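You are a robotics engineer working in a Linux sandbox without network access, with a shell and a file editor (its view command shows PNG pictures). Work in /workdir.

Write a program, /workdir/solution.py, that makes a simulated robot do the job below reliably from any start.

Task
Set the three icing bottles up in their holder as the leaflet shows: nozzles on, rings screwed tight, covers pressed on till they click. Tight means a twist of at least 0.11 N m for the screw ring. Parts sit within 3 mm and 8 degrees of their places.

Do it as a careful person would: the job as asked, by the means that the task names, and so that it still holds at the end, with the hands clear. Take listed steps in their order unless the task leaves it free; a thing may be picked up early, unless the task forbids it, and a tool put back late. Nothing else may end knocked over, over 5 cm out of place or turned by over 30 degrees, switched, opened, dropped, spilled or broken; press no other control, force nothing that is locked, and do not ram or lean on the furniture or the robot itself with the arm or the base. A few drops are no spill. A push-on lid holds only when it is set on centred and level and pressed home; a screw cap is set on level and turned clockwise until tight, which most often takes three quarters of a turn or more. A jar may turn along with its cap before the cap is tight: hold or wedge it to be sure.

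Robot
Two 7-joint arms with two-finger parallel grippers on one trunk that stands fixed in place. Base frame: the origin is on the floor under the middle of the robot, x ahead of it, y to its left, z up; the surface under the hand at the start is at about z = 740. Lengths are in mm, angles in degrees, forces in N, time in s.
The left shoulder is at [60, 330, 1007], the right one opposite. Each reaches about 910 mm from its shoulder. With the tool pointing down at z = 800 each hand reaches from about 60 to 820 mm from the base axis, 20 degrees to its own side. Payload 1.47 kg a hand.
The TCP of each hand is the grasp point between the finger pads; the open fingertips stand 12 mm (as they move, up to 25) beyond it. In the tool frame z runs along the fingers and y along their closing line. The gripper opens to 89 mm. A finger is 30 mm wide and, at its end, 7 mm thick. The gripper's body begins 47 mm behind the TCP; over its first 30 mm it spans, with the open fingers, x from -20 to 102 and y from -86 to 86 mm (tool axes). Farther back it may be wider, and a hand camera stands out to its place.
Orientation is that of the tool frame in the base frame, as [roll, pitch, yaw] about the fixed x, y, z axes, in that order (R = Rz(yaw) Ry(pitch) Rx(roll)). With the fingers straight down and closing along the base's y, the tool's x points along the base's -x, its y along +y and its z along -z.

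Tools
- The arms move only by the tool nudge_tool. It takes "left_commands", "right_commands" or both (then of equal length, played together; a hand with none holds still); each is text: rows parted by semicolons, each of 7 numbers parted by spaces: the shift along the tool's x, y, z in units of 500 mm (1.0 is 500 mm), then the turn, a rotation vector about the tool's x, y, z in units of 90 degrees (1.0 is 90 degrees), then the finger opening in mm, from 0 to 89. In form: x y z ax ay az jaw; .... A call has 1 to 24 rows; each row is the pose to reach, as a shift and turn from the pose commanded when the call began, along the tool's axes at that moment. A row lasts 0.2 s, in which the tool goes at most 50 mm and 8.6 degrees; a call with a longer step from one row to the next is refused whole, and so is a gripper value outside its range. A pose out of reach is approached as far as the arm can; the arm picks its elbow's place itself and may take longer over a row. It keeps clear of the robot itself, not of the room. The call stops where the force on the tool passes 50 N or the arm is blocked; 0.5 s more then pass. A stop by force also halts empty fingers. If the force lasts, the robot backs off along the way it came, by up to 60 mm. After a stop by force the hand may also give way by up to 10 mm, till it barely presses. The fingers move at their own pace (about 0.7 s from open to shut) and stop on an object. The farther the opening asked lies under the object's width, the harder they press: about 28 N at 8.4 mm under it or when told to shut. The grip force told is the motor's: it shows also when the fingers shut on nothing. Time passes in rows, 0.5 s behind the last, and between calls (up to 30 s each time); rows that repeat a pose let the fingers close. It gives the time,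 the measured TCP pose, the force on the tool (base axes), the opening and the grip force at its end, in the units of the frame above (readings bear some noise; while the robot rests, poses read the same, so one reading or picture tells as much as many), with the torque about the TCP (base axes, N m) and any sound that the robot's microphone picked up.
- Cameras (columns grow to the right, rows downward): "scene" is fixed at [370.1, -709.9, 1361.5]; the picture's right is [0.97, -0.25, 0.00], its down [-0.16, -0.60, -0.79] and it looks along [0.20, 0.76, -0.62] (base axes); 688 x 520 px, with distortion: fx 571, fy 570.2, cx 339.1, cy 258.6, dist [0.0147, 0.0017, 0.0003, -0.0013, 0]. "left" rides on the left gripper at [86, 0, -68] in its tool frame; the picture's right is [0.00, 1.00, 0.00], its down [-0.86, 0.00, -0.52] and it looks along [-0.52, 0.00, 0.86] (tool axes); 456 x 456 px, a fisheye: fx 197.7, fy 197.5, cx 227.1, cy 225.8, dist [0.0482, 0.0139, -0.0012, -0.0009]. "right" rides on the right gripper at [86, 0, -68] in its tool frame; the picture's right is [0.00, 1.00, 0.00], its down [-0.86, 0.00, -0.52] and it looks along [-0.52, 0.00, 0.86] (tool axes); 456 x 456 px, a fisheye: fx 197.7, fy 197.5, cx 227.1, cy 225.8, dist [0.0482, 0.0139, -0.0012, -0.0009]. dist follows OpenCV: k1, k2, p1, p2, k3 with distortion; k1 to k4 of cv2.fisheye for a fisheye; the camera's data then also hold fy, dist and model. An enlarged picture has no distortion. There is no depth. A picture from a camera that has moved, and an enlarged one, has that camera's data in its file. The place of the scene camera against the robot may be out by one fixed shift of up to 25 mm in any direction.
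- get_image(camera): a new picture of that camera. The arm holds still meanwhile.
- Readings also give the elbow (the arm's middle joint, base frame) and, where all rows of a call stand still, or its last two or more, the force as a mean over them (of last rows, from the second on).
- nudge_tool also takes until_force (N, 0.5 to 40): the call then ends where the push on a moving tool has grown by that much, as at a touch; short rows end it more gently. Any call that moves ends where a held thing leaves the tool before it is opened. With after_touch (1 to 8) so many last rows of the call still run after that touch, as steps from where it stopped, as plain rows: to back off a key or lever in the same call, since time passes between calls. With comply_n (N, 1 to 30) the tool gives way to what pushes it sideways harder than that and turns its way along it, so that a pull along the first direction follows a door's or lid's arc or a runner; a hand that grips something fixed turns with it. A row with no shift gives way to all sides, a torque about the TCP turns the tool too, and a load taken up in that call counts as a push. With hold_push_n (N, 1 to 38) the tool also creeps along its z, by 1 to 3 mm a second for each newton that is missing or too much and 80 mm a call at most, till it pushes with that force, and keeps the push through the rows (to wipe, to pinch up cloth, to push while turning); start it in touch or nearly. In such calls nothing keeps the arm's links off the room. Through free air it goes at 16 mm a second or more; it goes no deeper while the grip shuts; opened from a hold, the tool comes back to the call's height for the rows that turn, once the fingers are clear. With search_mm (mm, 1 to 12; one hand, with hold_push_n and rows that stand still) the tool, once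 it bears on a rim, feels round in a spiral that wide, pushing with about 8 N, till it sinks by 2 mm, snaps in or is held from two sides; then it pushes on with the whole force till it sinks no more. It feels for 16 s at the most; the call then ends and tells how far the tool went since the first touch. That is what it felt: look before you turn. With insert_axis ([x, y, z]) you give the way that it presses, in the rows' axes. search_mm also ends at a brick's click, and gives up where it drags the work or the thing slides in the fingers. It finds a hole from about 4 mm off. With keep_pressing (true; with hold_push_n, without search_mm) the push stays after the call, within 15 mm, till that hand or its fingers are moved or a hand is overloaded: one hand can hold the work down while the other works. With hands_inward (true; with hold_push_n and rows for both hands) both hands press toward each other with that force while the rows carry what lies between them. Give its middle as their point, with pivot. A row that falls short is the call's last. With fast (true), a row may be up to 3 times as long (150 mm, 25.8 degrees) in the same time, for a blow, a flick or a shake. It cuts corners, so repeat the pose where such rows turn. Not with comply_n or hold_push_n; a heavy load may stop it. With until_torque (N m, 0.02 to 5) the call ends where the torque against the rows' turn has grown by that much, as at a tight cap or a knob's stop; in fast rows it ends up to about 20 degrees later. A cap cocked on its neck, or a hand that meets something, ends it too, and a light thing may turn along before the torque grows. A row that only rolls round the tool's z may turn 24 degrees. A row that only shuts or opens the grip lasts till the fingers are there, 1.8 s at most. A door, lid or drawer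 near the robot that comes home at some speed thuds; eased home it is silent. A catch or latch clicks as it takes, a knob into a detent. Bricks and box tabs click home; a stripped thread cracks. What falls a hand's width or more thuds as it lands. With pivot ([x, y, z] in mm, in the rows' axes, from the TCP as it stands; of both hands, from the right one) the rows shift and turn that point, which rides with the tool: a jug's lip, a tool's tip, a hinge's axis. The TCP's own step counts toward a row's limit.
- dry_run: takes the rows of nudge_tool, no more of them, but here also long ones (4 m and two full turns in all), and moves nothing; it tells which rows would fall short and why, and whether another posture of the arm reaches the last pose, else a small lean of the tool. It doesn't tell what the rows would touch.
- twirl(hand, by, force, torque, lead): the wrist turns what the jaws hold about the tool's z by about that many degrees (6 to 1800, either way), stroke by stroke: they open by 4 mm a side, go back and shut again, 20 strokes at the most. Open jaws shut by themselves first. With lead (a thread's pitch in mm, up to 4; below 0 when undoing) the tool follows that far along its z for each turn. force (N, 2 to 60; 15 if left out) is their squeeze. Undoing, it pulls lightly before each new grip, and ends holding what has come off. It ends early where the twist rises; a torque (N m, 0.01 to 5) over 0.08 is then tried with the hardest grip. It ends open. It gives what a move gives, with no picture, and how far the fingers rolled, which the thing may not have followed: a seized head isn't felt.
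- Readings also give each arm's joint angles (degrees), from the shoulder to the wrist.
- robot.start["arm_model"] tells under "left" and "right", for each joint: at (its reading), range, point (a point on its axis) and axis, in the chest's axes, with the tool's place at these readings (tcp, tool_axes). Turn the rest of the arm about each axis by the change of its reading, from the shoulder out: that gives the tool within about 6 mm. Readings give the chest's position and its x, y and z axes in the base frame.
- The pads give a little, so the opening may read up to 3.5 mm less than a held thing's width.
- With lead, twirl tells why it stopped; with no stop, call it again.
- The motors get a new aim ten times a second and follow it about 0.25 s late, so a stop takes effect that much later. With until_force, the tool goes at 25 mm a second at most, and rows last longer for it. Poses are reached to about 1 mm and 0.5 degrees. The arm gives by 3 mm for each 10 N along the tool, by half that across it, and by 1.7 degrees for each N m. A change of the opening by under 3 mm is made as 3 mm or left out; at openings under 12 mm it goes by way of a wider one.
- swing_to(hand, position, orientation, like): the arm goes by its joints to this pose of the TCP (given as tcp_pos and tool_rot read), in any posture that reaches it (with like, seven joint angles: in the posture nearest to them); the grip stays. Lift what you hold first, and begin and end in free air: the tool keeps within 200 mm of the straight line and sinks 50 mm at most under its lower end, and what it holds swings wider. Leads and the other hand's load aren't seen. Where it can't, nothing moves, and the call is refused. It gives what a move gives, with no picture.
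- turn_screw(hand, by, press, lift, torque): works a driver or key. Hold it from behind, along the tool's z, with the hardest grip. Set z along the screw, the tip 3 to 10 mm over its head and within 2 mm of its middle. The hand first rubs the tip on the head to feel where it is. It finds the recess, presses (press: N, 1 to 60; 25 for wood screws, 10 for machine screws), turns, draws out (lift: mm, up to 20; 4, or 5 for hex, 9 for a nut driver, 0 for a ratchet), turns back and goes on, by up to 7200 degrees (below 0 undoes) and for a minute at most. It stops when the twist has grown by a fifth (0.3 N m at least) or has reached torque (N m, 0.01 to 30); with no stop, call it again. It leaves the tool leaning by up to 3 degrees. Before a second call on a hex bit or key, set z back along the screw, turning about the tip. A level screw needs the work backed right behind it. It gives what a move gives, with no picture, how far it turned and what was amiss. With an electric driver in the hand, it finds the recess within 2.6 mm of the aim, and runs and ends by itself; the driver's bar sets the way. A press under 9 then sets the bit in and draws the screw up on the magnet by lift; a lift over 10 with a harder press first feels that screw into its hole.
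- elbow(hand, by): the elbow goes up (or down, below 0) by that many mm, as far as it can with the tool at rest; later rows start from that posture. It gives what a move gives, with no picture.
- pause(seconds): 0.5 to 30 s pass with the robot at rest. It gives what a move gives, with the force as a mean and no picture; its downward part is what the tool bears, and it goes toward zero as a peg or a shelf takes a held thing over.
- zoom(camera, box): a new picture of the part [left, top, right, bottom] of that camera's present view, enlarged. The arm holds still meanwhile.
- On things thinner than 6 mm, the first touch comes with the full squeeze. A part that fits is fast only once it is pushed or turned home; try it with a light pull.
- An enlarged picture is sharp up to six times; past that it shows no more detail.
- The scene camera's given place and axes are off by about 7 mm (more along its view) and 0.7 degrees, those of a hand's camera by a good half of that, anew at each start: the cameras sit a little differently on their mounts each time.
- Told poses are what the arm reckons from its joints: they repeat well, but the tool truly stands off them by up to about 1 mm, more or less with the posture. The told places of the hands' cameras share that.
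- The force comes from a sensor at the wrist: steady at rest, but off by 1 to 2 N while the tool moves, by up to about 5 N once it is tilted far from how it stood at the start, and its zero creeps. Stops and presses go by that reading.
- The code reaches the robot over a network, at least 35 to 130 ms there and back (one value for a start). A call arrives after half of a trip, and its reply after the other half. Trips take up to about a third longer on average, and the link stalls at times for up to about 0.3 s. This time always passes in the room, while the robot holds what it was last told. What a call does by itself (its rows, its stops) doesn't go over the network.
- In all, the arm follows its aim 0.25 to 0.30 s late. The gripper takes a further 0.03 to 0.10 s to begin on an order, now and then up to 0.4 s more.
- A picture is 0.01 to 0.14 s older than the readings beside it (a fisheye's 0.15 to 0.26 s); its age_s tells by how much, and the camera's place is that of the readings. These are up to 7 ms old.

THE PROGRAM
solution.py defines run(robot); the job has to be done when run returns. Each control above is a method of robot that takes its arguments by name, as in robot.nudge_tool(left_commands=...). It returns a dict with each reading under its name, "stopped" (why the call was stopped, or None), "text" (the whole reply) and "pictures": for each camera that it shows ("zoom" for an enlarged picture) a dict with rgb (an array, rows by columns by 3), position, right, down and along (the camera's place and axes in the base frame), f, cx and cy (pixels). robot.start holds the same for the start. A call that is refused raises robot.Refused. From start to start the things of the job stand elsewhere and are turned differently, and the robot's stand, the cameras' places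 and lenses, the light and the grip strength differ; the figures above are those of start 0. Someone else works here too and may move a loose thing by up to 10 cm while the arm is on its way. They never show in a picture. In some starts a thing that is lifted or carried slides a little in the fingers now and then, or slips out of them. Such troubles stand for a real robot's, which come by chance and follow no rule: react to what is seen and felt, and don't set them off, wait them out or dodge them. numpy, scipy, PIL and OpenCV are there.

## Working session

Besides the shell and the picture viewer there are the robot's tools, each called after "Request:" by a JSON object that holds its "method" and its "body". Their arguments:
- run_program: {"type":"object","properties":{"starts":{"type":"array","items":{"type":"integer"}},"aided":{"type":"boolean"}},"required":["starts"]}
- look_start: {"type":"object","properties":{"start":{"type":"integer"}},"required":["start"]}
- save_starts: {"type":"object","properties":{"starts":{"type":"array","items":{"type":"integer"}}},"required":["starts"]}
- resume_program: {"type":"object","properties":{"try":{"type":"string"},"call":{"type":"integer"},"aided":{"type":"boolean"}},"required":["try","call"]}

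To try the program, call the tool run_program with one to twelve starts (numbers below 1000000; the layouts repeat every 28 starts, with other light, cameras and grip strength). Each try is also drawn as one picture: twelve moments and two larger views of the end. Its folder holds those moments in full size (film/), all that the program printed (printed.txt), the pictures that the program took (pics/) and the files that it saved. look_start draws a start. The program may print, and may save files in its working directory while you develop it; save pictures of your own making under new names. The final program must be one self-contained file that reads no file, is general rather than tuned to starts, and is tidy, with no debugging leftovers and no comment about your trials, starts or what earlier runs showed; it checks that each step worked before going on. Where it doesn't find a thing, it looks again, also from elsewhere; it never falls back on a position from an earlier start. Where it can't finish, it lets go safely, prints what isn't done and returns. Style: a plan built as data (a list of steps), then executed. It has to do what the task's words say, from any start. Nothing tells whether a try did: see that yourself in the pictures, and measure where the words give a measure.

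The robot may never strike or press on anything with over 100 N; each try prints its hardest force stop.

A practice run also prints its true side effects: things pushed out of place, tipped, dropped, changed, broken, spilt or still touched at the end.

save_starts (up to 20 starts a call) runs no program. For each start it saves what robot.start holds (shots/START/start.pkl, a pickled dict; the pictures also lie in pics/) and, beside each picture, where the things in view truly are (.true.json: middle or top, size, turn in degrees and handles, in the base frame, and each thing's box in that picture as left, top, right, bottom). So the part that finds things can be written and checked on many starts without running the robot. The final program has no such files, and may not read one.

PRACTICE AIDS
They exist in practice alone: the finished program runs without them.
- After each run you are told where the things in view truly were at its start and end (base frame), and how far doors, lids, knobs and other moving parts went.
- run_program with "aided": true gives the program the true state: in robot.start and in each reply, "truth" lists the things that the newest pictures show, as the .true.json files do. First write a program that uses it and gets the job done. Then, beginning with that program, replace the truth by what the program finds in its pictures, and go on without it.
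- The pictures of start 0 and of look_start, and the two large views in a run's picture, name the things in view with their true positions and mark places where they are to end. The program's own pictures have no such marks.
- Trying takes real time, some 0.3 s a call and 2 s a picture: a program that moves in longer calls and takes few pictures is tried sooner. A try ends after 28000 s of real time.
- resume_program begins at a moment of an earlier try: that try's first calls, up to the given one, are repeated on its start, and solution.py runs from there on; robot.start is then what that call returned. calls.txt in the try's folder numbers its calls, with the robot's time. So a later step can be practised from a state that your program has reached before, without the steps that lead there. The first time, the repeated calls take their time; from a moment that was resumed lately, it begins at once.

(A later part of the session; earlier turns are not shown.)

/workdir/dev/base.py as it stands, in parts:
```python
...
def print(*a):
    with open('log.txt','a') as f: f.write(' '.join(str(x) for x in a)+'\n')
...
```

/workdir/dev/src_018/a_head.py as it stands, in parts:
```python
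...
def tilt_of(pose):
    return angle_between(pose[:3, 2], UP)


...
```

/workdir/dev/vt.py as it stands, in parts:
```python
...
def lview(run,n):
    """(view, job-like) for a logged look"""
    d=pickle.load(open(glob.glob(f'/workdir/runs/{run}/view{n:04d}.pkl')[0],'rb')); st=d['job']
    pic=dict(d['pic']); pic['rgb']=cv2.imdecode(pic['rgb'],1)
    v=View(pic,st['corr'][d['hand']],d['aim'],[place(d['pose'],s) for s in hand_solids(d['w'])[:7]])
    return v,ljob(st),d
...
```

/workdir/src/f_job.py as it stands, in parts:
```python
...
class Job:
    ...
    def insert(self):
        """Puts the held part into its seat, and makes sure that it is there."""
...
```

```bash
cd /workdir && cat src/f_job.py
```

```text
# ---------------------------------------------------------------- the job

TINTS = {"round": "silver", "star": "gold", "grass": "black"}
# Heights over a bottle's base: where a part comes to rest, and where it hovers, clear of what it goes
# onto. Then how far fastening draws it down.
SEATS = {"bottle": 0.0, "ring": 85.0, "cover": 98.0, **dict.fromkeys(TINTS, 92.0)}
HOVERS = {"bottle": 35.0, "ring": 137.0, "cover": 137.0, **dict.fromkeys(TINTS, 111.0)}
TRAVEL = {"ring": 7.5, "cover": 1.0}
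# For the survey: the x, heading and lean of the hand, and the x that it looks at.
STATIONS = [(420, -160, 0, 440), (670, -160, 0, 700), (660, 0, 10, 730), (470, 0, 0, 440)]
# For screwing: the hold, the push that keeps the bottle from turning, the longest stroke, the whole
# turn allowed, and the torque that ends the stage. Tight is 0.11 N m.
SCREWING = [(HOLDS["ring"], 15, 320, 2200, 0.06), (COLLAR, 30, 40, 400, 0.15)]
MOST_TORQUE = 0.25
PITCH = 2.0
HEADROOM = 55.0
RECOGNISED = 0.27


class Job:
    """What is known of the things, and the actions on them. One hand works while the other waits."""

    def __init__(self, robot):
        self.rig = Rig(robot)
        self.holder = Part("holder", "wooden", None)
        self.stacks = {colour: [Part(kind, colour, TINTS.get(kind, colour))
                                for kind in ("bottle", NOZZLE_OF[colour], "ring", "cover")] for colour in COLOURS}
        self.parts = {(part.kind, part.colour): part for stack in self.stacks.values() for part in stack}
        self.planner = Planner(self.rig.arms, [self.holder, *self.parts.values()])
        self.hand = self.held = self.grip = None
        self.surveys, self.surveyed, self.inspected = 0, False, False

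    @property
    def tool(self):
        return self.rig.pose(self.hand)

    @property
    def joints(self):
        return self.rig.read(self.hand, "joint angles")

    def seat(self, part):
        if part.kind == "bottle":
            return pose_of(place(self.holder.pose, Holder.holes[part.colour]))
        return pose_of(self.stacks[part.colour][0].pose[:3, 3] + (SEATS[part.kind] - part.sunk) * UP)

    def stack_with(self, part):
        """The part and, if it is mounted, all else on its bottle."""
        return [other for other in self.stacks[part.colour] if other.mounted] if part.mounted else [part]

    def shift_to(self, thing, pose):
        """Notes that a thing is seen at this pose, and its stack with it. Heights stay as they are known."""
        thing.pose = shifted(pose, (thing.pose[2, 3] - pose[2, 3]) * UP)
        for other in self.stack_with(thing):
            other.pose = shifted(other.pose, (pose[:3, 3] - other.pose[:3, 3]) * (1, 1, 0))

    # ---- moving about

    def go(self, *goals, **options):
        stopped = self.rig.move(self.hand, *goals, **options)
        self.check_hold()
        if stopped and "until_force" not in options:
            raise Trouble(f"the arm was stopped: {stopped}")

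    def check_hold(self):
        """Keeps track of the part in the hand, and notices when it is gone."""
        part = self.held
        if part:
            part.pose = self.tool @ np.linalg.inv(self.grip)
            if abs(self.rig.read(self.hand, "grip_width") / HOLDS[part.kind].width - 1) > 0.22:
                self.held = part.pose = None
                raise Trouble(f"the {part} is not in the fingers as it should be")

    def overhead(self, pose, joints, headroom):
        """A stance over the pose, or a little nearer, with the arm and its load above all things."""
        arm, hang = self.rig.arms[self.hand], 0.0
        if self.held:
            hang = pose[2, 3] - place(pose @ np.linalg.inv(self.grip), self.held.shape.hull)[:, 2].min()
        lift = self.planner.lifts(self.hand, pose[None], joints[None], hang, self.held)[0] + headroom
        inward = unit((arm.shoulder - pose[:3, 3]) * (1, 1, 0))
        poses = [shifted(pose, max(lift, 0) * UP + pull * inward) for pull in range(0, 101, 25)]
        postures, reached = arm.inverse(poses, np.tile(joints, (len(poses), 1)))
        return Stance(self.hand, poses[reached.argmax()], postures[reached.argmax()])

    def rise(self):
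        way = [self.overhead(self.tool, self.joints, headroom).pose for headroom in (0, HEADROOM)]
        if way[1][2, 3] > self.tool[2, 3] + 3:
            self.go(*way)

    def park(self):
        self.rise()
        goal = park_pose(self.rig.arms[self.hand])
        if length(goal[:3, 3] - self.tool[:3, 3]) > 10:
            self.rig.swing(self.hand, goal)

    def engage(self, hand):
        if hand != self.hand:
            self.hand = HANDS[hand == "left"]
            self.park()
            self.hand = hand

    def travel(self, stance):
        """Brings the hand high over the stance; gives the pose from which it goes straight down."""
        self.engage(stance.hand)
        self.rise()
        via = self.overhead(stance.pose, stance.joints, HEADROOM)
        self.rig.swing(self.hand, via.pose, via.joints)
        self.check_hold()
        if length(self.tool[:3, 3] - via.pose[:3, 3]) > 8:
            raise Trouble("the arm did not arrive")
        return self.overhead(stance.pose, stance.joints, 0).pose

    def carry(self, goal, height):
        """Carries the held part to this height over the goal."""
        stance = self.planner.putting(self.hand, self.held, self.grip, goal)
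        if not np.isfinite(stance.cost):
            raise Trouble(f"the {self.held} can't be put down from this grip")
        hover = replace(stance, pose=shifted(stance.pose, height * UP))
        way = self.planner.low_way(Stance(self.hand, self.tool, self.joints), hover, self.held)
        if way:
            self.go(way[0])
            self.go(*way[1:])
        if way and self.planner.arm_clear(self.hand, stance.pose, self.joints, self.held):
            self.go(hover.pose)
        else:
            self.go(self.travel(stance), hover.pose)

    # ---- looking

    def look(self, thing, margin=20):
        return self.rig.look(self.hand, thing.middle, thing.shape.size + margin)

    def survey(self):
        """Looks over the whole table with both hands, from other places each time."""
        jitter = place(turn(z=137 * self.surveys), (30 * min(self.surveys, 1), 0, 0))
        self.surveys += 1
        views = []
        for hand in HANDS if self.hand != "right" else HANDS[::-1]:
            self.engage(hand)
            self.rise()
            side = self.rig.arms[hand].side
            for x, heading, lean, aim in STATIONS:
                self.rig.swing(hand, tool_pose(jitter + (x, 10 + 200 * side, 1030), heading * side, lean))
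                views += [self.rig.look(hand, np.array([aim, 10 + y * side, TABLE + 10]), 175) for y in (80, 320)]
        if self.holder.pose is None:
            self.calibrate(views)
        self.locate_holder(views)
        for stack in self.stacks.values():
            self.locate_stack(stack, views)
        self.locate_loose(views)
        self.planner.note_bounds()
        self.surveyed = True

    def calibrate(self, views):
        """Finds how the cameras sit on their mounts, from the things that are easiest to see."""
        self.holder.pose = find_holder(self.holder, views, slack=3)[1]
        marks = [part for part in self.parts.values() if part.kind in ("bottle", "ring") and not part.mounted]
        marks = [self.holder, *find_all(marks, views, [self.holder], 0.15, slack=3)]
        fit(marks, ON_TABLE, views, (14, 10, 5, 2, 1, 0.5), camera_play=3)

    def locate_holder(self, views):
        mounted = [part for part in self.parts.values() if part.mounted]
        self.holder.pose = max(find_holder(self.holder, views, mounted),
                               scan(self.holder.shape, [self.holder.pose], shift_table(6, 1), views, mounted),
                               key=lambda found: found[0])[1]
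        fit([self.holder], ON_TABLE, views, (2, 1, 0.5), mounted)
        if likeness(self.holder, views, mounted) < RECOGNISED:
            self.holder.pose = None
            raise Trouble("the holder was not found")
        for part in mounted:
            part.pose = self.seat(part)

    def locate_stack(self, stack, views):
        """Settles which parts are on a bottle: the next may have dropped on, the last may be gone."""
        count = sum(part.mounted for part in stack)
        for part in [part for part in stack[count:count + 1] if part.pose is None] + stack[:count][::-1]:
            if self.sits(part, views):
                return
            part.pose, part.mounted, part.fastened, part.sunk = None, False, False, 0.0

    def locate_loose(self, views):
        """Keeps the parts that lie where they did, and searches the table for the others."""
        for part in self.parts.values():
            if part.pose is not None and not part.mounted:
                others = self.planner.standing(part)
                fit([part], ON_TABLE, views, (3, 2, 1, 0.5), others)
                if likeness(part, views, others) < 0.33:
                    part.pose = None
        for upset, least in ((False, 0.3), (True, 0.22)) if self.surveys == 1 else ((True, 0.22),):
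            lost = [part for part in self.parts.values() if part.pose is None]
            find_all(lost, views, self.planner.standing(), least, upset)

    def sits(self, part, views):
        """Whether the pictures show the part in its seat; if so, it counts as mounted there."""
        others, part.pose = self.planner.standing(part), self.seat(part)
        heights = np.arange(-TRAVEL["ring"], 1) + part.sunk if part.sunk and not part.fastened else [0]
        poses = [shifted(part.pose, z * UP) for z in heights]
        score, pose = refit(part, poses, shift_table(5, 1), freedom((1, 1, 0), (0, 0, 0)), views, others)
        if not part.mounted:
            score = 0.75 * likeness(replace(part, pose=pose), views, others)
        if score > RECOGNISED:
            part.sunk += part.pose[2, 3] - pose[2, 3]
            part.pose, part.mounted = pose, True
            self.shift_to(part, pose)
        return score > RECOGNISED

    def refind(self, thing, view, allowed=7, least=RECOGNISED):
        """Corrects the place of a thing, which should be about where it was. Gives how much higher
        than it is known to be it seems in this view."""
        ray = unit(thing.middle - view.eye)
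        from_side, across = thing.mounted and ray[2] > -0.5, unit(np.cross(ray, UP))
        angles = (-16, -8, 0, 8, 16) if 20 < tilt_of(thing.pose) < 160 else (0,)
        score, pose = refit(thing, [turned(thing.pose, angle * UP, thing.middle) for angle in angles],
                            shift_table(allowed + 7, 1, across, UP if from_side else np.cross(UP, across)),
                            IN_SPACE if from_side or thing.fastened else ON_TABLE, [view], self.planner.standing(thing))
        shift = place(pose, thing.shape.middle) - thing.middle
        if score < least or length(shift) > allowed:
            thing.missed_at.append(thing.middle)
            raise Trouble(f"the {thing} is not where it was")
        self.shift_to(thing, pose)
        return shift[2]

    def refit_held(self, view):
        """Finds how the part sits in the fingers, where it may have slid or turned."""
        part, axes = self.held, self.tool[:3, :3]
        poses = [turned(part.pose, angle * axes[:, 1], self.tool[:3, 3]) for angle in range(-30, 31, 5)]
        score, pose = refit(part, poses, shift_table(16, 1, axes[:, 0], axes[:, 2]),
                            freedom((2, 0.5, 2), (1, 2, 1), axes), [view])
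        if score < 0.2:
            raise Trouble(f"the {part} can't be made out in the fingers")
        part.pose, self.grip = pose, np.linalg.inv(pose) @ self.tool

    def glance(self, thing):
        """From high above, makes sure that a thing and its neighbours are still where they were."""
        view = self.rig.look(self.hand, thing.middle, 150)
        for other in self.planner.standing():
            if other.tint and not other.mounted and not other.misses_near(other.middle) and self.in_sight(other, view):
                self.refind(other, view, least=0.2)

    def in_sight(self, thing, view):
        """Whether most of the thing is in the view and not hidden."""
        seen = view.sample(view.clear, thing.points) > 0.5
        for other in self.planner.standing(thing):
            seen &= ~hidden(other.shape, other.pose, thing.points, view.eye) | (thing.mounted and not other.tint)
        return seen.mean() > 0.7

    # ---- handling

    def reach(self, part, stance, hold):
        """Brings the open fingers round the part, following it as the pictures show it. Gives how much
        too high they have stopped."""
        offset = np.linalg.inv(part.pose) @ stance.pose
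        clear = self.travel(stance)
        if not part.mounted:
            self.glance(part)
        tips = place(stance.pose, [(x, 0, fingertip(hold.opening)) for x in (-15, 15)])
        height = max(other.points[:, 2].max() for other in self.stack_with(part)) + 12 - tips[:, 2].min()
        self.rig.jaws[self.hand] = hold.opening
        self.go(clear, shifted(part.pose @ offset, height * UP))
        self.refind(part, self.look(part))
        goal = part.pose @ offset
        self.go(shifted(goal, height * UP))
        self.rig.tare(self.hand)
        self.go(goal, stride=4.8, until_force=6)
        return self.tool[2, 3] - goal[2, 3]

    def take(self, part, stance):
        """Grips the part. Midway between the pads and still on the table, it shows up what is left of
        the camera's error."""
        if self.reach(part, stance, HOLDS[part.kind]) > 3:
            raise Trouble(f"the fingers met something over the {part}")
        self.rig.grip(self.hand, 0)
        across = self.tool[:3, 1]
        self.held = part
        self.grip = np.linalg.inv(shifted(part.pose, -local(self.tool, part.middle)[1] * across)) @ self.tool
        self.check_hold()
        axes = np.column_stack([np.cross(across, UP), across, UP])
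        fit([part], freedom((3, 0.1, 0.2), (0.3, 0.3, 3), axes), [self.look(part)], (3, 2, 1, 0.5, 0.3), camera_play=1)
        self.grip = np.linalg.inv(part.pose) @ self.tool

    def lower(self, goal, height):
        """Lines the held part up over the goal and lowers it till it touches; gives how high it is then."""
        now, wanted, origin = self.held.pose[:3, 2], goal[:3, 2], self.held.pose[:3, 3]
        rotvec = unit(np.cross(now, wanted)) * angle_between(now, wanted)
        tool = shifted(turned(self.tool, rotvec, origin), goal[:3, 3] - origin)
        self.go(shifted(tool, height * UP))
        self.rig.tare(self.hand)
        self.go(shifted(tool, -4 * UP), stride=2.4, until_force=4)
        return self.held.pose[2, 3] - goal[2, 3]

    def release(self):
        self.rig.bear(self.hand, 0)
        opening, self.held = HOLDS[self.held.kind].opening, None
        self.rig.grip(self.hand, opening)
        self.rise()

    def lay_down(self, goal):
        part = self.held
        self.carry(goal, 20)
        self.refit_held(self.look(part))
        self.lower(goal, 20)
        self.release()
        part.pose = goal
        view = self.look(part, 60)
        if self.in_sight(part, view):
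            self.refind(part, view, 14)

    def insert(self):
        """Puts the held part into its seat, and makes sure that it is there."""
        part = self.held
        bottle, _, ring, _ = self.stacks[part.colour]
        base = {"bottle": self.holder, "cover": ring}.get(part.kind, bottle)
        height = HOVERS[part.kind] - SEATS[part.kind]
        self.carry(self.seat(part), height)
        for _ in range(3):
            view = self.rig.look(self.hand, part.pose[:3, 3] - 5 * UP, 70)
            self.refit_held(view)
            higher = self.refind(base, view, 14)
            goal = shifted(self.seat(part), higher * UP)
            gap = self.lower(goal, height)
            if gap > 2:
                self.feel_in()
                gap = part.pose[2, 3] - goal[2, 3]
            if abs(gap) <= 3:
                break
            self.rig.bear(self.hand, 0)
            self.go(shifted(self.tool, (height - gap) * UP))
        else:
            raise Trouble(f"the {part} does not go into its seat")
        part.mounted = True
        if part.kind == "cover":
            self.click_home(part, 22)
        self.release()
        self.shift_to(part, part.pose)
        part.pose = self.seat(part)
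        view = self.look(part, 40)
        if self.in_sight(part, view) and not self.sits(part, [view]):
            raise Trouble(f"the {part} is not seen in its seat")

    def feel_in(self):
        """Lets the hand search for the opening that the held part has just missed."""
        down = -self.tool[2, :3]
        self.rig.play(self.hand, [self.tool] * 2, hold_push_n=8, search_mm=4, insert_axis=down.tolist())
        self.check_hold()

    def click_home(self, cover, push):
        """Presses down with up to this force; a click since the hand came down means that the cover is fast."""
        self.rig.bear(self.hand, push, till_click=True)
        if self.rig.clicked:
            cover.fastened, cover.sunk = True, TRAVEL["cover"]

    def stroke(self, ring, hold, push, angle):
        """Grips the ring, turns it under a push and lets go; gives the torque at the end."""
        if abs(self.rig.grip(self.hand, 0) - hold.width) > 3:
            raise Trouble(f"the {ring} is not in the fingers as it should be")
        self.rig.bear(self.hand, push)
        stopped = self.rig.spin(self.hand, angle, ring.middle, until_torque=MOST_TORQUE)
        torque = self.rig.twist(self.hand, ring.middle)
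        self.rig.bear(self.hand, 0)
        self.rig.grip(self.hand, hold.opening)
        if stopped and "torque" not in stopped:
            raise Trouble(f"the arm was stopped: {stopped}")
        return MOST_TORQUE if stopped else torque

    # ---- the actions of the plan

    def mount(self, part):
        """Brings a part to its seat, or first to a place from which it can be brought there."""
        if part.pose is None:
            raise Trouble(f"the {part} was not found")
        seat = self.seat(part)
        stance, goal = self.planner.route(part, seat)
        self.take(part, stance)
        if goal is seat:
            self.insert()
        else:
            self.lay_down(goal)

    def screw(self, ring):
        """Turns the ring down by its body, then tightens it by its collar."""
        for hold, push, longest, allowed, wanted in SCREWING:
            stance, angle = self.planner.sweep(ring, hold)
            angle = min(angle, longest)
            if self.reach(ring, stance, hold) > 2.5:
                raise Trouble(f"the {ring} stands too high")
            start = self.tool
            for _ in range(int(allowed / angle) + 1):
                if self.stroke(ring, hold, push, angle) > wanted:
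                    break
                sinking = min(PITCH * angle / 360, TRAVEL["ring"] - ring.sunk)
                ring.sunk += sinking
                ring.pose, start = self.seat(ring), shifted(start, -sinking * UP)
                self.rig.spin(self.hand, -angle, ring.middle)
                self.go(start)
            else:
                raise Trouble(f"the {ring} does not get tight")
            ring.sunk = TRAVEL["ring"]
            ring.pose = self.seat(ring)
            self.rise()
        ring.fastened = True

    def press(self, cover):
        """Presses a cover home with the tips of the shut fingers."""
        self.reach(cover, self.planner.sweep(cover, COVER_TOP)[0], COVER_TOP)
        self.click_home(cover, 36)
        self.rig.bear(self.hand, 0)
        self.rise()
        if not cover.fastened:
            raise Trouble(f"the {cover} does not click")

    def inspect(self, _):
        self.survey()
        self.inspected = all(part.mounted for part in self.parts.values())

    def recover(self):
        """Frees the hand after trouble: what it holds goes back onto the table."""
        self.surveyed = False
        part = self.held
        if part:
            self.rig.bear(self.hand, 0)
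            goals = (goal for spot in self.planner.free_spots(part, 6)
                     for goal in self.planner.stopovers(part, spot, part.shape.rests))
            for goal in goals:
                if np.isfinite(self.planner.putting(self.hand, part, self.grip, goal).cost):
                    return self.lay_down(goal)
        elif self.rig.jaws[self.hand] == 0:
            self.rig.grip(self.hand, self.rig.read(self.hand, "grip_width") + 14)


# ---------------------------------------------------------------- the plan

@dataclass(frozen=True)
class Step:
    """An action of the job on a part, and the state that it brings about."""

    action: str
    result: str
    kind: str = None
    colour: str = None

    def __str__(self):
        return " ".join(filter(None, (self.action, self.colour, self.kind)))


PLAN = [
    *(Step("mount", "mounted", "bottle", colour) for colour in COLOURS),
    *(Step("mount", "mounted", NOZZLE_OF[colour], colour) for colour in COLOURS),
    *(Step(action, result, "ring", colour) for colour in COLOURS
      for action, result in (("mount", "mounted"), ("screw", "fastened"))),
    *(Step(action, result, "cover", colour) for colour in COLOURS
      for action, result in (("mount", "mounted"), ("press", "fastened"))),
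    Step("inspect", "inspected"),
]
ATTEMPTS = 5


def run(robot):
    job, attempts = Job(robot), Counter()

    def subject(step):
        return job.parts.get((step.kind, step.colour), job)

    def left_to_do():
        return [step for step in PLAN if not getattr(subject(step), step.result)]

    while left_to_do() and attempts[left_to_do()[0]] < ATTEMPTS:
        step = left_to_do()[0]
        try:
            if job.surveyed:
                attempts[step] += 1
                getattr(job, step.action)(subject(step))
            else:
                job.survey()
        except Trouble as trouble:
            print(f"{step}: {trouble}")
            attempts[step] += not job.surveyed
            try:
                job.recover()
            except Trouble as again:
                print(f"while recovering: {again}")
    job.park()
    print("Not done: " + ", ".join(map(str, left_to_do())) if left_to_do() else "All done.")
```

```bash
cd /workdir && cat dev/lg.sh; cat dev/wrap.py | head -120; dev/lg.sh 019_start13 350 400 230
```

```text
#!/bin/bash
# lg.sh RUN from to : log lines between call numbers
awk -v a=$2 -v b=$3 '{ if (match($0,/^ *#[0-9]+/)) { n=substr($0,RSTART,RLENGTH); gsub(/[ #]/,"",n); n+=0 } if (n>=a && n<=b) print }' /workdir/runs/$1/log.txt | grep -v "TEXT time" | sed -E 's/ q= \[[^]]*\]//; s/; the commanded.*//; s/stopped in row/row/; s/the force on the tool changed by as much as was asked/touch/; s/, /,/g' | cut -c1-${4:-230}


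# ======== dev only ========
import pickle as _pk, time as _tm, traceback as _tb
RESUME = __RESUME__
STOP_AT = __STOP__
_log = open("log.txt", "w", buffering=1)
_G = dict(n=0, t=0.0, depth=0, looks=0, job=None, truth=None, cmd={})
def _L(*a): print("  " * _G["depth"] + " ".join(str(x) for x in a), file=_log)
def _r(v, n=1): return np.round(np.asarray(v, float), n).tolist()
_ORDER = [("holder", "wooden"), ("bottle", "red"), ("round", "red"), ("bottle", "blue"), ("star", "blue"), ("bottle", "green"), ("grass", "green"),
          ("ring", "red"), ("cover", "red"), ("ring", "blue"), ("cover", "blue"), ("ring", "green"), ("cover", "green")]
def _true_near(part):
    key = {"holder": "holder", "bottle": "icing bottle", "ring": "screw ring", "cover": "nozzle cover"}.get(part.kind, part.kind + " nozzle")
    th = [t for t in (_G["truth"] or []) if key in t["name"]]
    if not th or part.pose is None: return ""
    t = min(th, key=lambda t: length(np.array(t["centre"]) - part.middle))
    return f"err={_r(part.middle - t['centre'])} ttilt={t.get('tilt')}"
class _Robot:
    def __init__(s, robot): s._r = robot; s.start = robot.start; s.Refused = robot.Refused
    def __getattr__(s, name):
        def f(**k):
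            try: r = getattr(s._r, name)(**k)
            except s.Refused as e:
                _L("REFUSED", name, e, k); raise
            _G["n"] += 1; _G["t"] = r.get("time", _G["t"])
            if "truth" in r: _G["truth"] = r["truth"]
            h = k.get("hand") or ("left" if "left_commands" in k else "right" if "right_commands" in k else None)
            if h:
                rows = k.get(h + "_commands", "")
                last = [float(v) for v in rows.split(";")[-1].split()] if rows else None
                opt = {a: b for a, b in k.items() if not a.endswith("commands") and a not in ("hand", "position", "orientation", "like", "insert_axis")}
                _L(f"#{_G['n']} {_G['t']:.1f} {name[:5]} {h[0]}", f"n={rows.count(';') + 1} d={_r(np.array(last[:3]) * 500)} a={_r(np.array(last[3:6]) * 90)} j={last[6]:.0f}" if rows else f"to={_r(k['position'])} like={[round(v) for v in k['like']]}", opt or "",
                   "p=", r[h + "_tcp_pos"], r[h + "_tool_rot"], "F=", r[h + "_ft_force"], "T=", r[h + "_wrist_torque"], "w=", r[h + "_grip_width"], r[h + "_finger_force"], "q=", [round(v) for v in r[h + "_joint angles"]],
                   ("STOP " + r["stopped"][:90]) if r.get("stopped") else "", ("HEARD " + str(r["heard"])) if r.get("heard") else "")
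                if "search_mm" in k: _L("TEXT", r["text"][:400].replace("\n", " | "), {a: b for a, b in r.items() if not a.startswith(("left_", "right_", "chest", "text", "truth", "pictures"))})
            return r
        return f
def _state(job):
    rig = job.rig
    return dict(parts=[(p.pose, p.mounted, p.fastened, p.missed_at, p.sunk) for p in job.planner.things], bounds=job.planner.bounds, corr=rig.corrections, jaws=rig.jaws,
                held=job.planner.things.index(job.held) if job.held else None, grip=job.grip, hand=job.hand, flags=(job.surveys, job.surveyed, job.inspected),
                state={k: v for k, v in rig.state.items() if k != "pictures"}, start=_G["start"], n=_G["n"], unloaded=rig.unloaded)
def _restore(job, d):
    for p, v in zip(job.planner.things, d["parts"]): p.pose, p.mounted, p.fastened, p.missed_at, p.sunk = (*v, TRAVEL.get(p.kind, 0) * v[2])[:5]
    job.planner.bounds = d["bounds"]; job.rig.jaws = d["jaws"]; job.rig.state.update(d["state"]); job.rig.unloaded = d["unloaded"]
    for h in HANDS: job.rig.corrections[h][:] = d["corr"][h]
    job.held = None if d["held"] is None else job.planner.things[d["held"]]; job.grip = d["grip"]; job.hand = d["hand"]
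    job.surveys, job.surveyed, job.inspected = d["flags"]
class _Stop(BaseException): pass
def _trace(cls, name, after=None, save=False, quiet=False):
    old = getattr(cls, name)
    def f(self, *a, **k):
        if save and _G["depth"] == 0:
            _pk.dump(_state(self), open(f"state{_G['n']:04d}.pkl", "wb"))
            if STOP_AT and STOP_AT in f"{name} {a[0] if a else ''}": raise _Stop
        label = f"{name}({', '.join(str(x) for x in a if isinstance(x, (Part, int, float)) and (name != 'refind' or isinstance(x, Part)))})"
        if not quiet: _L(("== " if _G["depth"] == 0 else "") + label, f"[call {_G['n']}, t={_G['t']:.0f}]" if _G["depth"] == 0 else "")
        before = a[0].pose if a and isinstance(a[0], Part) else self.held.pose if getattr(self, "held", None) else None
        _G["depth"] += 1
        try: out = old(self, *a, **k)
        except Trouble as e:
            _L("TROUBLE in", label, e, _G.get("like") if quiet else ""); raise
        finally: _G["depth"] -= 1
        if after: _L("->", label, after(self, a, out, before))
        return out
    setattr(cls, name, f)
_support = support
def support(*a):
    v = _support(*a); _G["like"] = round(float(v), 2); return v
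_refit = refit
def refit(*a):
    v = _refit(*a); _G["like"] = round(float(v[0]), 2); return v
_look = Rig.look
def _look2(self, hand, point, radius):
    v = _look(self, hand, point, radius); _G["looks"] += 1; _G["view"] = v
    pic = dict(self.reply["pictures"]["zoom"]); pic["rgb"] = cv2.imencode(".png", pic["rgb"])[1]
    _pk.dump(dict(pic=pic, hand=hand, aim=point, pose=self.pose(hand), w=self.read(hand, "grip_width"), job=_state(_G["job"]), truth=_G["truth"]), open(f"view{_G['n']:04d}.pkl", "wb"))
    _L(f"#{_G['n']} look {hand[0]} r={radius:.0f} px={v.pixel:.2f} age={pic.get('age_s')}")
    return v
Rig.look = _look2
for _n in ("mount", "screw", "press", "inspect", "recover"): _trace(Job, _n, save=True)
_trace(Job, "survey", save=True, after=lambda s, a, o, b: "".join(f"\n      {p} {None if p.pose is None else (_r(p.middle), round(tilt_of(p.pose)))} m={p.mounted} {_true_near(p)}" for p in s.planner.things))
_trace(Job, "take", after=lambda s, a, o, b: f"{_true_near(a[0])} tilt={tilt_of(a[0].pose):.1f} corr={_r(s.rig.corrections[s.hand][:3, 3])}")
_trace(Planner, "low_way", quiet=True, after=lambda s, a, o, b: o and [round(p[2, 3]) for p in o[::3]])
_trace(Planner, "arm_clear", quiet=True, after=lambda s, a, o, b: o)
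for _n in ("insert", "lay_down", "feel_in", "release", "park", "carry"): _trace(Job, _n)
_trace(Job, "reach", after=lambda s, a, o, b: f"high by {o:.1f}")
_trace(Job, "lower", after=lambda s, a, o, b: f"gap {o:.1f}", quiet=True)
_trace(Job, "click_home", after=lambda s, a, o, b: a[0].fastened, quiet=True)
_trace(Job, "refind", quiet=True, after=lambda s, a, o, b: f"like={_G['like']} moved={_r(a[0].pose[:3, 3] - b[:3, 3])} {_true_near(a[0])}")
_trace(Job, "sits", quiet=True, after=lambda s, a, o, b: f"{o} like={_G['like']} off={_r(a[0].pose[:3, 3] - s.seat(a[0])[:3, 3])} {_true_near(a[0])}")
_trace(Job, "refit_held", quiet=True, after=lambda s, a, o, b: f"sup={support(s.held.shape, s.held.pose, [a[0]]):.2f} moved={_r(s.held.pose[:3, 3] - b[:3, 3])} tool={_r((s.held.middle - place(b, s.held.shape.middle)) @ s.tool[:3, :3])} turn={_r(rotvec_between(b, s.held.pose) @ s.tool[:3, :3])} {_true_near(s.held)}")
_trace(Rig, "twist", quiet=True, after=lambda s, a, o, b: f"{o:.3f}")
_trace(Planner, "route", quiet=True, after=lambda s, a, o, b: f"{o[0].hand} cost={o[0].cost:.0f} lean={180 - tilt_of(o[0].pose):.0f} direct={o[1] is a[1]}")
_trace(Planner, "sweep", quiet=True, after=lambda s, a, o, b: f"{o[0].hand} cost={o[0].cost:.0f} lean={180 - tilt_of(o[0].pose):.0f} angle={o[1]}")
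_init = Job.__init__
def _init2(self, robot):
    _G["job"] = self
    if RESUME:
        d = _pk.load(open(RESUME, "rb")); now = robot.start; robot.start = _G["start"] = d["start"]; _G["n"] = d["n"]
        _init(self, robot); _restore(self, d); self.rig.state.update({k: v for k, v in now.items() if k != "pictures"})
    else:
        st = dict(robot.start); st["pictures"] = {h: {**st["pictures"][h], "rgb": [0] * len(st["pictures"][h]["rgb"])} for h in HANDS}; _G["start"] = st
        _init(self, robot)
Job.__init__ = _init2
_run = run
def run(robot):
    t = _tm.time()
    try: _run(_Robot(robot))
    except _Stop: _L("stopped as asked")
    except Exception: _L(_tb.format_exc()); raise
    finally: _L(f"END calls={_G['n']} sim={_G['t']:.0f} real={_tm.time() - t:.0f}")
        #350 537.8 swing l to=[270.0,540.0,1010.0] like=[-45,-36,0,142,0,74,0]  p= [269.8,539.5,1009.7] [-180.0,0.2,45.2] F= [0.3,0.4,0.2] T= [-0.05,0.06,-0.01] w= 34.4 0.0  
      #351 540.4 swing r to=[717.8,4.0,970.5] like=[21,48,0,52,21,67,-62]  p= [717.6,5.1,970.2] [179.7,-23.9,77.1] F= [-1.1,-0.4,0.0] T= [0.06,-0.15,-0.07] w= 51.7 0.0  
      #352 look r r=150 px=0.69 age=0.223
      -> refind(red cover) like=0.62 moved=[0.9,4.6,0.0] err=[1.2,2.2,-0.6] ttilt=96
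      #353 542.2 nudge r n=5 d=[-60.6,-0.5,145.9] a=[0.4,0.1,-0.2] j=47  p= [718.0,7.9,811.7] [-179.5,-24.1,76.8] F= [-0.7,0.3,0.4] T= [-0.06,-0.07,-0.04] w= 47.5 0.0  
      #354 look r r=47 px=0.21 age=0.202
      -> refind(red cover) like=0.69 moved=[-1.2,-0.9,0.0] err=[-0.1,1.4,-0.6] ttilt=96
      #355 543.2 nudge r n=1 d=[0.1,-0.5,-0.6] a=[-0.2,-0.1,-0.8] j=47  p= [717.3,8.4,813.0] [179.6,-24.1,77.9] F= [-0.7,-0.9,0.3] T= [0.1,-0.08,-0.04] w= 47.5 0.0  
      #356 545.6 nudge r n=9 d=[-16.7,0.0,36.1] a=[0.3,-0.1,0.2] j=47 {'until_force': 6} p= [717.6,7.7,773.3] [180.0,-23.8,77.7] F= [-0.5,-0.1,0.4] T= [-0.01,-0.05,-0.03] w= 47.5 0.1  
    -> reach(red cover) high by 0.1
    #357 546.8 nudge r n=1 d=[0.0,0.0,0.0] a=[-0.0,-0.0,0.0] j=0  p= [717.7,7.7,773.4] [179.9,-23.8,77.7] F= [-0.6,-0.5,0.2] T= [0.05,-0.08,-0.03] w= 33.1 27.3  
    #358 look r r=47 px=0.22 age=0.195
  -> take(red cover) err=[1.2,1.6,-1.5] ttilt=96 tilt=95.9 corr=[3.6,-1.4,1.3]
  lay_down() 
    carry(20) 
      -> low_way(red cover) [830,893,923,932,932,920,857,827,824,793]
      #359 548.0 nudge r n=2 d=[22.7,0.1,-51.4] a=[-0.0,0.0,-0.0] j=0  p= [717.7,7.0,828.7] [-180.0,-23.7,77.7] F= [-0.6,-0.6,0.0] T= [0.06,-0.07,-0.03] w= 33.1 28.0  
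      #360 553.4 nudge r n=24 d=[-59.7,-231.8,-21.1] a=[-31.3,-5.9,60.3] j=0  p= [477.9,-5.6,825.9] [173.3,-21.4,12.6] F= [-0.8,-0.4,0.6] T= [0.05,-0.06,0.03] w= 33.1 27.9  
      #361 555.0 nudge r n=5 d=[-57.9,-10.0,11.2] a=[1.8,1.6,11.6] j=0  p= [427.9,-8.4,792.7] [179.8,-23.3,-0.1] F= [-0.9,-0.4,1.2] T= [0.05,-0.04,0.02] w= 33.1 0.0  
      -> arm_clear(red cover) True
      #362 555.8 nudge r n=1 d=[0.1,-0.4,-0.7] a=[0.2,0.4,-0.2] j=0  p= [427.6,-7.4,793.6] [179.5,-24.0,0.6] F= [-0.8,-0.9,0.8] T= [0.11,-0.06,0.06] w= 33.1 27.5  
    #363 look r r=47 px=0.22 age=0.214
    -> refit_held() sup=0.26 moved=[-15.4,-0.4,-16.8] tool=[-26.6,0.1,15.6] turn=[0.2,-23.9,-0.2] err=[-5.1,-0.9,-11.3] ttilt=179
      #364 557.4 nudge r n=4 d=[9.6,0.3,-19.6] a=[-0.4,23.6,0.4] j=0  p= [429.0,-7.5,815.9] [179.9,-47.7,-0.4] F= [-1.8,-0.5,1.0] T= [0.04,-0.04,0.05] w= 33.1 27.8  
      #365 560.2 nudge r n=11 d=[-18.5,-0.0,16.0] a=[-0.1,-0.1,-0.6] j=0 {'until_force': 4} p= [428.3,-7.2,791.4] [178.9,-47.4,0.8] F= [-1.7,-0.2,2.0] T= [0.05,-0.01,0.06] w= 33.1 27.8  
    -> lower(20) gap -4.0
    release() 
      #366 561.2 nudge r n=1 d=[0.0,0.0,-0.0] a=[-0.0,-0.0,0.0] j=47  p= [428.3,-7.3,791.4] [178.9,-47.4,0.8] F= [-1.8,-0.4,1.2] T= [0.04,-0.04,0.05] w= 47.2 0.0  
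      #367 563.0 nudge r n=5 d=[131.4,2.3,-120.8] a=[-0.0,-0.0,0.0] j=47  p= [427.5,-7.8,969.4] [178.9,-47.3,0.9] F= [-1.3,-0.2,1.6] T= [0.03,0.05,0.03] w= 47.5 0.1  
    #368 look r r=87 px=0.40 age=0.204
      TROUBLE in refind(red cover) the red cover is not where it was 0.19
    TROUBLE in lay_down() the red cover is not where it was 
  TROUBLE in mount(red cover) the red cover is not where it was 
== recover() [call 368,t=563]
== survey() [call 368,t=563]
  #369 568.1 swing r to=[398.1,-169.5,1030.0] like=[25,-20,0,127,0,73,-135]  p= [397.8,-169.5,1029.6] [-180.0,-0.1,160.2] F= [0.0,0.0,0.0] T= [0.0,0.02,0.0] w= 47.5 0.1  
  #370 look r r=175 px=0.91 age=0.212
  #371 look r r=175 px=0.86 age=0.202
  #372 570.2 swing r to=[648.1,-169.5,1030.0] like=[15,28,0,69,0,83,-145]  p= [648.6,-169.6,1029.8] [-179.9,-0.2,160.1] F= [-0.1,-0.1,0.1] T= [0.01,-0.01,0.0] w= 47.5 0.1  
  #373 look r r=175 px=0.91 age=0.204
  #374 look r r=175 px=0.85 age=0.227
  #375 574.4 swing r to=[638.1,-169.5,1030.0] like=[17,16,0,89,-3,66,18]  p= [638.5,-169.6,1029.8] [-179.9,-10.1,0.1] F= [-0.4,-0.6,1.1] T= [0.09,-0.03,0.02] w= 47.5 0.1  
  #376 look r r=175 px=0.97 age=0.198
  #377 look r r=175 px=0.99 age=0.197
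  #378 576.1 swing r to=[448.1,-169.5,1030.0] like=[22,-11,0,119,0,73,22]  p= [447.7,-169.6,1029.6] [179.8,-0.1,0.2] F= [0.0,-0.1,-0.4] T= [0.02,0.02,0.0] w= 47.2 0.1  
  #379 look r r=175 px=0.91 age=0.21
  #380 look r r=175 px=0.94 age=0.223
  park() 
    #381 578.6 swing r to=[270.2,-540.0,1010.0] like=[-45,-36,0,142,0,74,0]  p= [270.0,-539.9,1010.0] [-179.8,0.1,-45.2] F= [0.0,-0.1,-0.1] T= [0.01,0.01,0.0] w= 47.5 0.0  
  #382 582.3 swing l to=[398.1,230.5,1030.0] like=[16,-25,0,130,0,74,-144]  p= [398.0,229.9,1030.0] [179.9,0.2,-160.3] F= [0.2,0.7,-0.1] T= [-0.09,0.04,-0.01] w= 34.4 0.0  
  #383 look l r=175 px=0.97 age=0.192
  #384 look l r=175 px=0.85 age=0.182
  #385 584.4 swing l to=[648.1,230.5,1030.0] like=[10,25,0,74,0,81,-150]  p= [648.1,230.3,1029.6] [179.9,-0.2,-160.2] F= [-0.1,0.5,-0.1] T= [-0.07,-0.02,-0.01] w= 34.4 0.1  
  #386 look l r=175 px=0.96 age=0.187
  #387 look l r=175 px=0.84 age=0.177
  #388 588.5 swing l to=[638.1,230.5,1030.0] like=[10,13,0,93,-2,64,11]  p= [638.0,230.3,1030.2] [179.9,-9.9,0.1] F= [0.0,0.5,0.1] T= [-0.05,0.01,-0.01] w= 34.4 0.2  
  #389 look l r=175 px=0.99 age=0.194
  #390 look l r=175 px=0.98 age=0.184
  #391 590.1 swing l to=[448.1,230.5,1030.0] like=[14,-15,0,122,0,73,14]  p= [447.6,230.8,1029.5] [-179.9,-0.1,0.1] F= [-0.1,0.6,-0.1] T= [-0.08,-0.01,-0.01] w= 34.4 0.1  
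  #392 look l r=175 px=0.94 age=0.181
  #393 look l r=175 px=0.91 age=0.18
  -> sits(red ring) True like=0.42 off=[0.0,0.0,0.0] err=[0.1,0.1,0.0] ttilt=0
  -> sits(blue ring) True like=0.38 off=[0.0,0.0,0.0] err=[-0.1,-0.1,0.0] ttilt=0
  -> sits(green ring) True like=0.41 off=[0.0,0.0,0.0] err=[0.5,-0.2,0.0] ttilt=0
-> survey() 
      wooden holder ([620.6,107.6,755.0],0) m=False err=[0.6,-0.4,0.0] ttilt=0
      red bottle ([622.1,23.1,797.0],0) m=True err=[0.1,0.1,0.0] ttilt=0
      round nozzle ([622.1,23.1,856.0],0) m=True err=[0.1,0.1,0.0] ttilt=0
      red ring ([622.1,23.1,836.0],0) m=True err=[0.1,0.1,0.0] ttilt=0
      red cover ([453.8,-7.7,760.8],180) m=False err=[-0.2,0.3,-0.1] ttilt=180
      blue bottle ([619.9,107.9,797.0],0) m=True err=[-0.1,-0.1,0.0] ttilt=0
      star nozzle ([619.9,107.9,856.5],0) m=True err=[-0.1,-0.1,-0.5] ttilt=0
      blue ring ([619.9,107.9,836.0],0) m=True err=[-0.1,-0.1,0.0] ttilt=0
      blue cover ([699.3,-209.3,755.4],96) m=False err=[0.3,0.7,-0.6] ttilt=96
      green bottle ([619.5,192.8,797.0],0) m=True err=[0.5,-0.2,0.0] ttilt=0
      grass nozzle ([619.5,192.8,854.2],0) m=True err=[0.5,-0.2,0.2] ttilt=0
      green ring ([619.5,192.8,836.0],0) m=True err=[0.5,-0.2,0.0] ttilt=0
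      green cover ([523.8,47.7,755.4],96) m=False err=[-0.2,-0.3,-0.6] ttilt=96
== mount(red cover) [call 393,t=590]
    TROUBLE in route(red cover) no arm can bring the red cover to its place 0.06
  TROUBLE in mount(red cover) no arm can bring the red cover to its place 
== recover() [call 393,t=590]
== survey() [call 393,t=590]
  #394 624.0 swing l to=[422.1,180.1,1030.0] like=[23,-17,0,124,0,73,-138]  p= [422.1,179.9,1029.5] [-179.9,0.1,-159.9] F= [0.0,0.6,-0.3] T= [-0.08,0.01,-0.01] w= 34.4 0.1  
  #395 look l r=175 px=0.94 age=0.185
  #396 look l r=175 px=0.88 age=0.195
  #397 626.3 swing l to=[672.1,180.1,1030.0] like=[14,34,0,59,0,86,-146]  p= [672.3,180.3,1029.5] [-180.0,0.1,-159.8] F= [-0.2,0.8,-0.2] T= [-0.11,-0.02,-0.01] w= 34.4 0.0  
  #398 look l r=175 px=0.93 age=0.203
  #399 look l r=175 px=0.87 age=0.183
  #400 630.5 swing l to=[662.1,180.1,1030.0] like=[15,21,0,82,-3,67,16]  p= [661.8,180.7,1030.1] [179.9,-9.9,0.2] F= [0.0,0.6,-0.3] T= [-0.07,-0.01,-0.02] w= 34.4 0.0  
```

```bash
cd /workdir && cat dev/vt.py dev/sv.py; ls runs/019_start13 | head -30; cat dev/build.py
```

```text
"""offline helpers"""
import sys,pickle,json,glob,time,numpy as np,cv2,types
from PIL import Image
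S=types.ModuleType('S'); sys.modules['S']=S
exec(compile(''.join(open(f).read() for f in sorted(glob.glob('/workdir/src/[a-z]_*.py'))),'sol','exec'),S.__dict__)
from S import *
NAMES=[('holder','wooden'),('bottle','red'),('round','red'),('bottle','blue'),('star','blue'),('bottle','green'),('grass','green'),('ring','red'),('cover','red'),('ring','blue'),('cover','blue'),('ring','green'),('cover','green')]
TINT={'round':'silver','star':'gold','grass':'black'}
def true_parts(things):
    th=[t for t in things if any(k in t['name'] for k in ('bottle','nozzle','screw ring'))]; assert len(th)==13,len(th)
    out=[]
    for (k,c),t in zip(NAMES,th):
        p=Part(k,c,TINT.get(k,c)); ce=np.array(t['centre'])
        if k=='holder': p.pose=pose_of((ce[0],ce[1],740))@turn(z=t['yaw'])
        else:
            T=turn(z=t['yaw'])@turn(y=t['tilt']); p.pose=shifted(T,ce-place(T,p.shape.middle))
            if t['tilt']==0 and ce[2]<793: p.pose[2,3]=740
            if k=='cover' and t['tilt']>80: p.pose=resting_pose(p.shape,p.shape.rests[0],ce,t['yaw'])
        out.append(p)
    return out
def load(f):
    d=pickle.load(open(f,'rb')); corr={h:np.eye(4) for h in HANDS}
    V=[View(v['pic'],corr[v['hand']],v['aim'],[place(v['pose'],s) for s in hand_solids(v['w'])[:7]]) for v in d['views']]
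    return d,V,corr
def overlay(view,parts,sc=2,crop=None):
    im=cv2.resize((255*(view.rgb/255.)**.8).astype(np.uint8),None,fx=sc,fy=sc,interpolation=cv2.INTER_CUBIC)
    cs,_=cv2.findContours(cv2.resize((view.clear<.5).astype(np.uint8),None,fx=sc,fy=sc,interpolation=0),cv2.RETR_LIST,cv2.CHAIN_APPROX_NONE); cv2.drawContours(im,cs,-1,(0,255,255),1)
    for p in parts:
        L=outline(p.shape,p.pose,view,[o for o in parts if o is not p])
        for u in view.project(L.points): cv2.circle(im,tuple(int(round(((v+.5)*sc-.5)*16)) for v in u),16,(255,0,255),-1,cv2.LINE_AA,4)
    return im
def sheet(ims,cols,name='/tmp/m.png'):
    h=max(i.shape[0] for i in ims); w=max(i.shape[1] for i in ims); W=np.zeros((h*((len(ims)+cols-1)//cols),w*cols,3),np.uint8)
    for k,i in enumerate(ims): W[h*(k//cols):h*(k//cols)+i.shape[0],w*(k%cols):w*(k%cols)+i.shape[1]]=i
    Image.fromarray(W).save(name)
def cshow(corr): return ' '.join(f"{h[0]}:{np.round(c[:3,3],1)}{np.round(Rotation.from_matrix(c[:3,:3]).as_rotvec(degrees=True),2)}" for h,c in corr.items())
np.set_printoptions(suppress=True,linewidth=200)
def lview(run,n):
    """(view, job-like) for a logged look"""
    d=pickle.load(open(glob.glob(f'/workdir/runs/{run}/view{n:04d}.pkl')[0],'rb')); st=d['job']
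    pic=dict(d['pic']); pic['rgb']=cv2.imdecode(pic['rgb'],1)
    v=View(pic,st['corr'][d['hand']],d['aim'],[place(d['pose'],s) for s in hand_solids(d['w'])[:7]])
    return v,ljob(st),d
def ljob(st):
    if isinstance(st,str): st=pickle.load(open(glob.glob('/workdir/runs/'+st)[0],'rb'))
    job=Job(types.SimpleNamespace(start=st['start']))
    for p,x in zip(job.planner.things,st['parts']): p.pose,p.mounted,p.fastened,p.missed_at,p.sunk=(*x,TRAVEL.get(p.kind,0)*x[2])[:5]
    job.planner.bounds=st['bounds']; job.rig.jaws=st['jaws']; job.rig.state.update(st['state'])
    for h in HANDS: job.rig.corrections[h][:]=st['corr'][h]
    job.held=None if st['held'] is None else job.planner.things[st['held']]; job.grip=st['grip']; job.hand=st['hand']
    job.surveys,job.surveyed,job.inspected=st['flags']
    return job
"""sv.py cols scale run:n run:n ... -> /tmp/m.png with the believed outlines (suffix r = raw)"""
import sys; sys.path.insert(0,'/workdir/dev')
from vt import *
ims=[]
for a in sys.argv[3:]:
    if ':' in a: run,a=a.split(':'); run=run+'/../'+run if False else run
    v,job,d=lview(run,int(a.rstrip('r'))); im=overlay(v,[] if a.endswith('r') else job.planner.standing(),float(sys.argv[2]))
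    cv2.putText(im,run[-7:]+':'+a,(5,20),0,.6,(255,255,0),2); ims.append(im)
sheet(ims,int(sys.argv[1]))
calls.txt
film
film.png
log.txt
pics
printed.txt
solution.py
state0000.pkl
state0026.pkl
state0044.pkl
state0061.pkl
state0078.pkl
state0095.pkl
state0112.pkl
state0129.pkl
state0147.pkl
state0207.pkl
state0225.pkl
state0280.pkl
state0297.pkl
state0349.pkl
state0368.pkl
state0393.pkl
state0418.pkl
state0443.pkl
state0468.pkl
view0003.pkl
view0004.pkl
view0006.pkl
view0007.pkl
"""build.py [final] [resume=PATH] [stop=TEXT] [extra=FILE]"""
import sys,glob
a=dict((x.split('=',1)+[True])[:2] for x in sys.argv[1:])
s=''.join(open(f).read() for f in sorted(glob.glob('/workdir/src/[a-z]_*.py')))
if 'final' not in a:
    if 'extra' in a: s+='\n\n'+open(a['extra']).read()
    s+=open('/workdir/dev/wrap.py').read().replace('__RESUME__',repr(a.get('resume'))).replace('__STOP__',repr(a.get('stop')))
open('/workdir/solution.py','w').write(s); compile(s,'s','exec'); print(len(s.splitlines()),'lines')
```

```bash
cd /workdir && python3 dev/sv.py 3 1.0 019_start13:358 363 368 358r 363r 368r; python3 - <<'E'
import sys; sys.path.insert(0,'/workdir/dev')
from vt import *
for n in (358,363,368):
    v,job,d=lview('019_start13',n)
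    print(n,[ (t['centre'],t.get('tilt'),t.get('yaw')) for t in d['truth'] if 'cover' in t['name']])
    if job.held: print(np.round(job.grip,2), tilt_of(job.held.pose), job.held.middle)
E
```

```text
358 [([720.0, 22.0, 757.0], 96, 50.0), ([699.0, -210.0, 756.0], 96, 86.0), ([524.0, 48.0, 756.0], 96, -70.0)]
[[ -0.5   -0.     0.87 -16.21]
 [  0.    -1.    -0.     0.02]
 [  0.87   0.     0.5    3.06]
 [  0.     0.     0.     1.  ]] 96.0 [721.14725125  23.32285399 755.42099202]
363 [([431.0, -7.0, 762.0], 179, -8.0), ([699.0, -210.0, 756.0], 96, 86.0), ([524.0, 48.0, 756.0], 96, -70.0)]
[[ -0.5   -0.     0.87 -16.15]
 [  0.    -1.    -0.     0.  ]
 [  0.87   0.     0.5    2.82]
 [  0.     0.     0.     1.  ]] 95.70946440266837 [443.93360641  -7.42911102 775.7379179 ]
368 [([454.0, -8.0, 761.0], 180, -16.0), ([699.0, -210.0, 756.0], 96, 86.0), ([524.0, 48.0, 756.0], 96, -70.0)]
```

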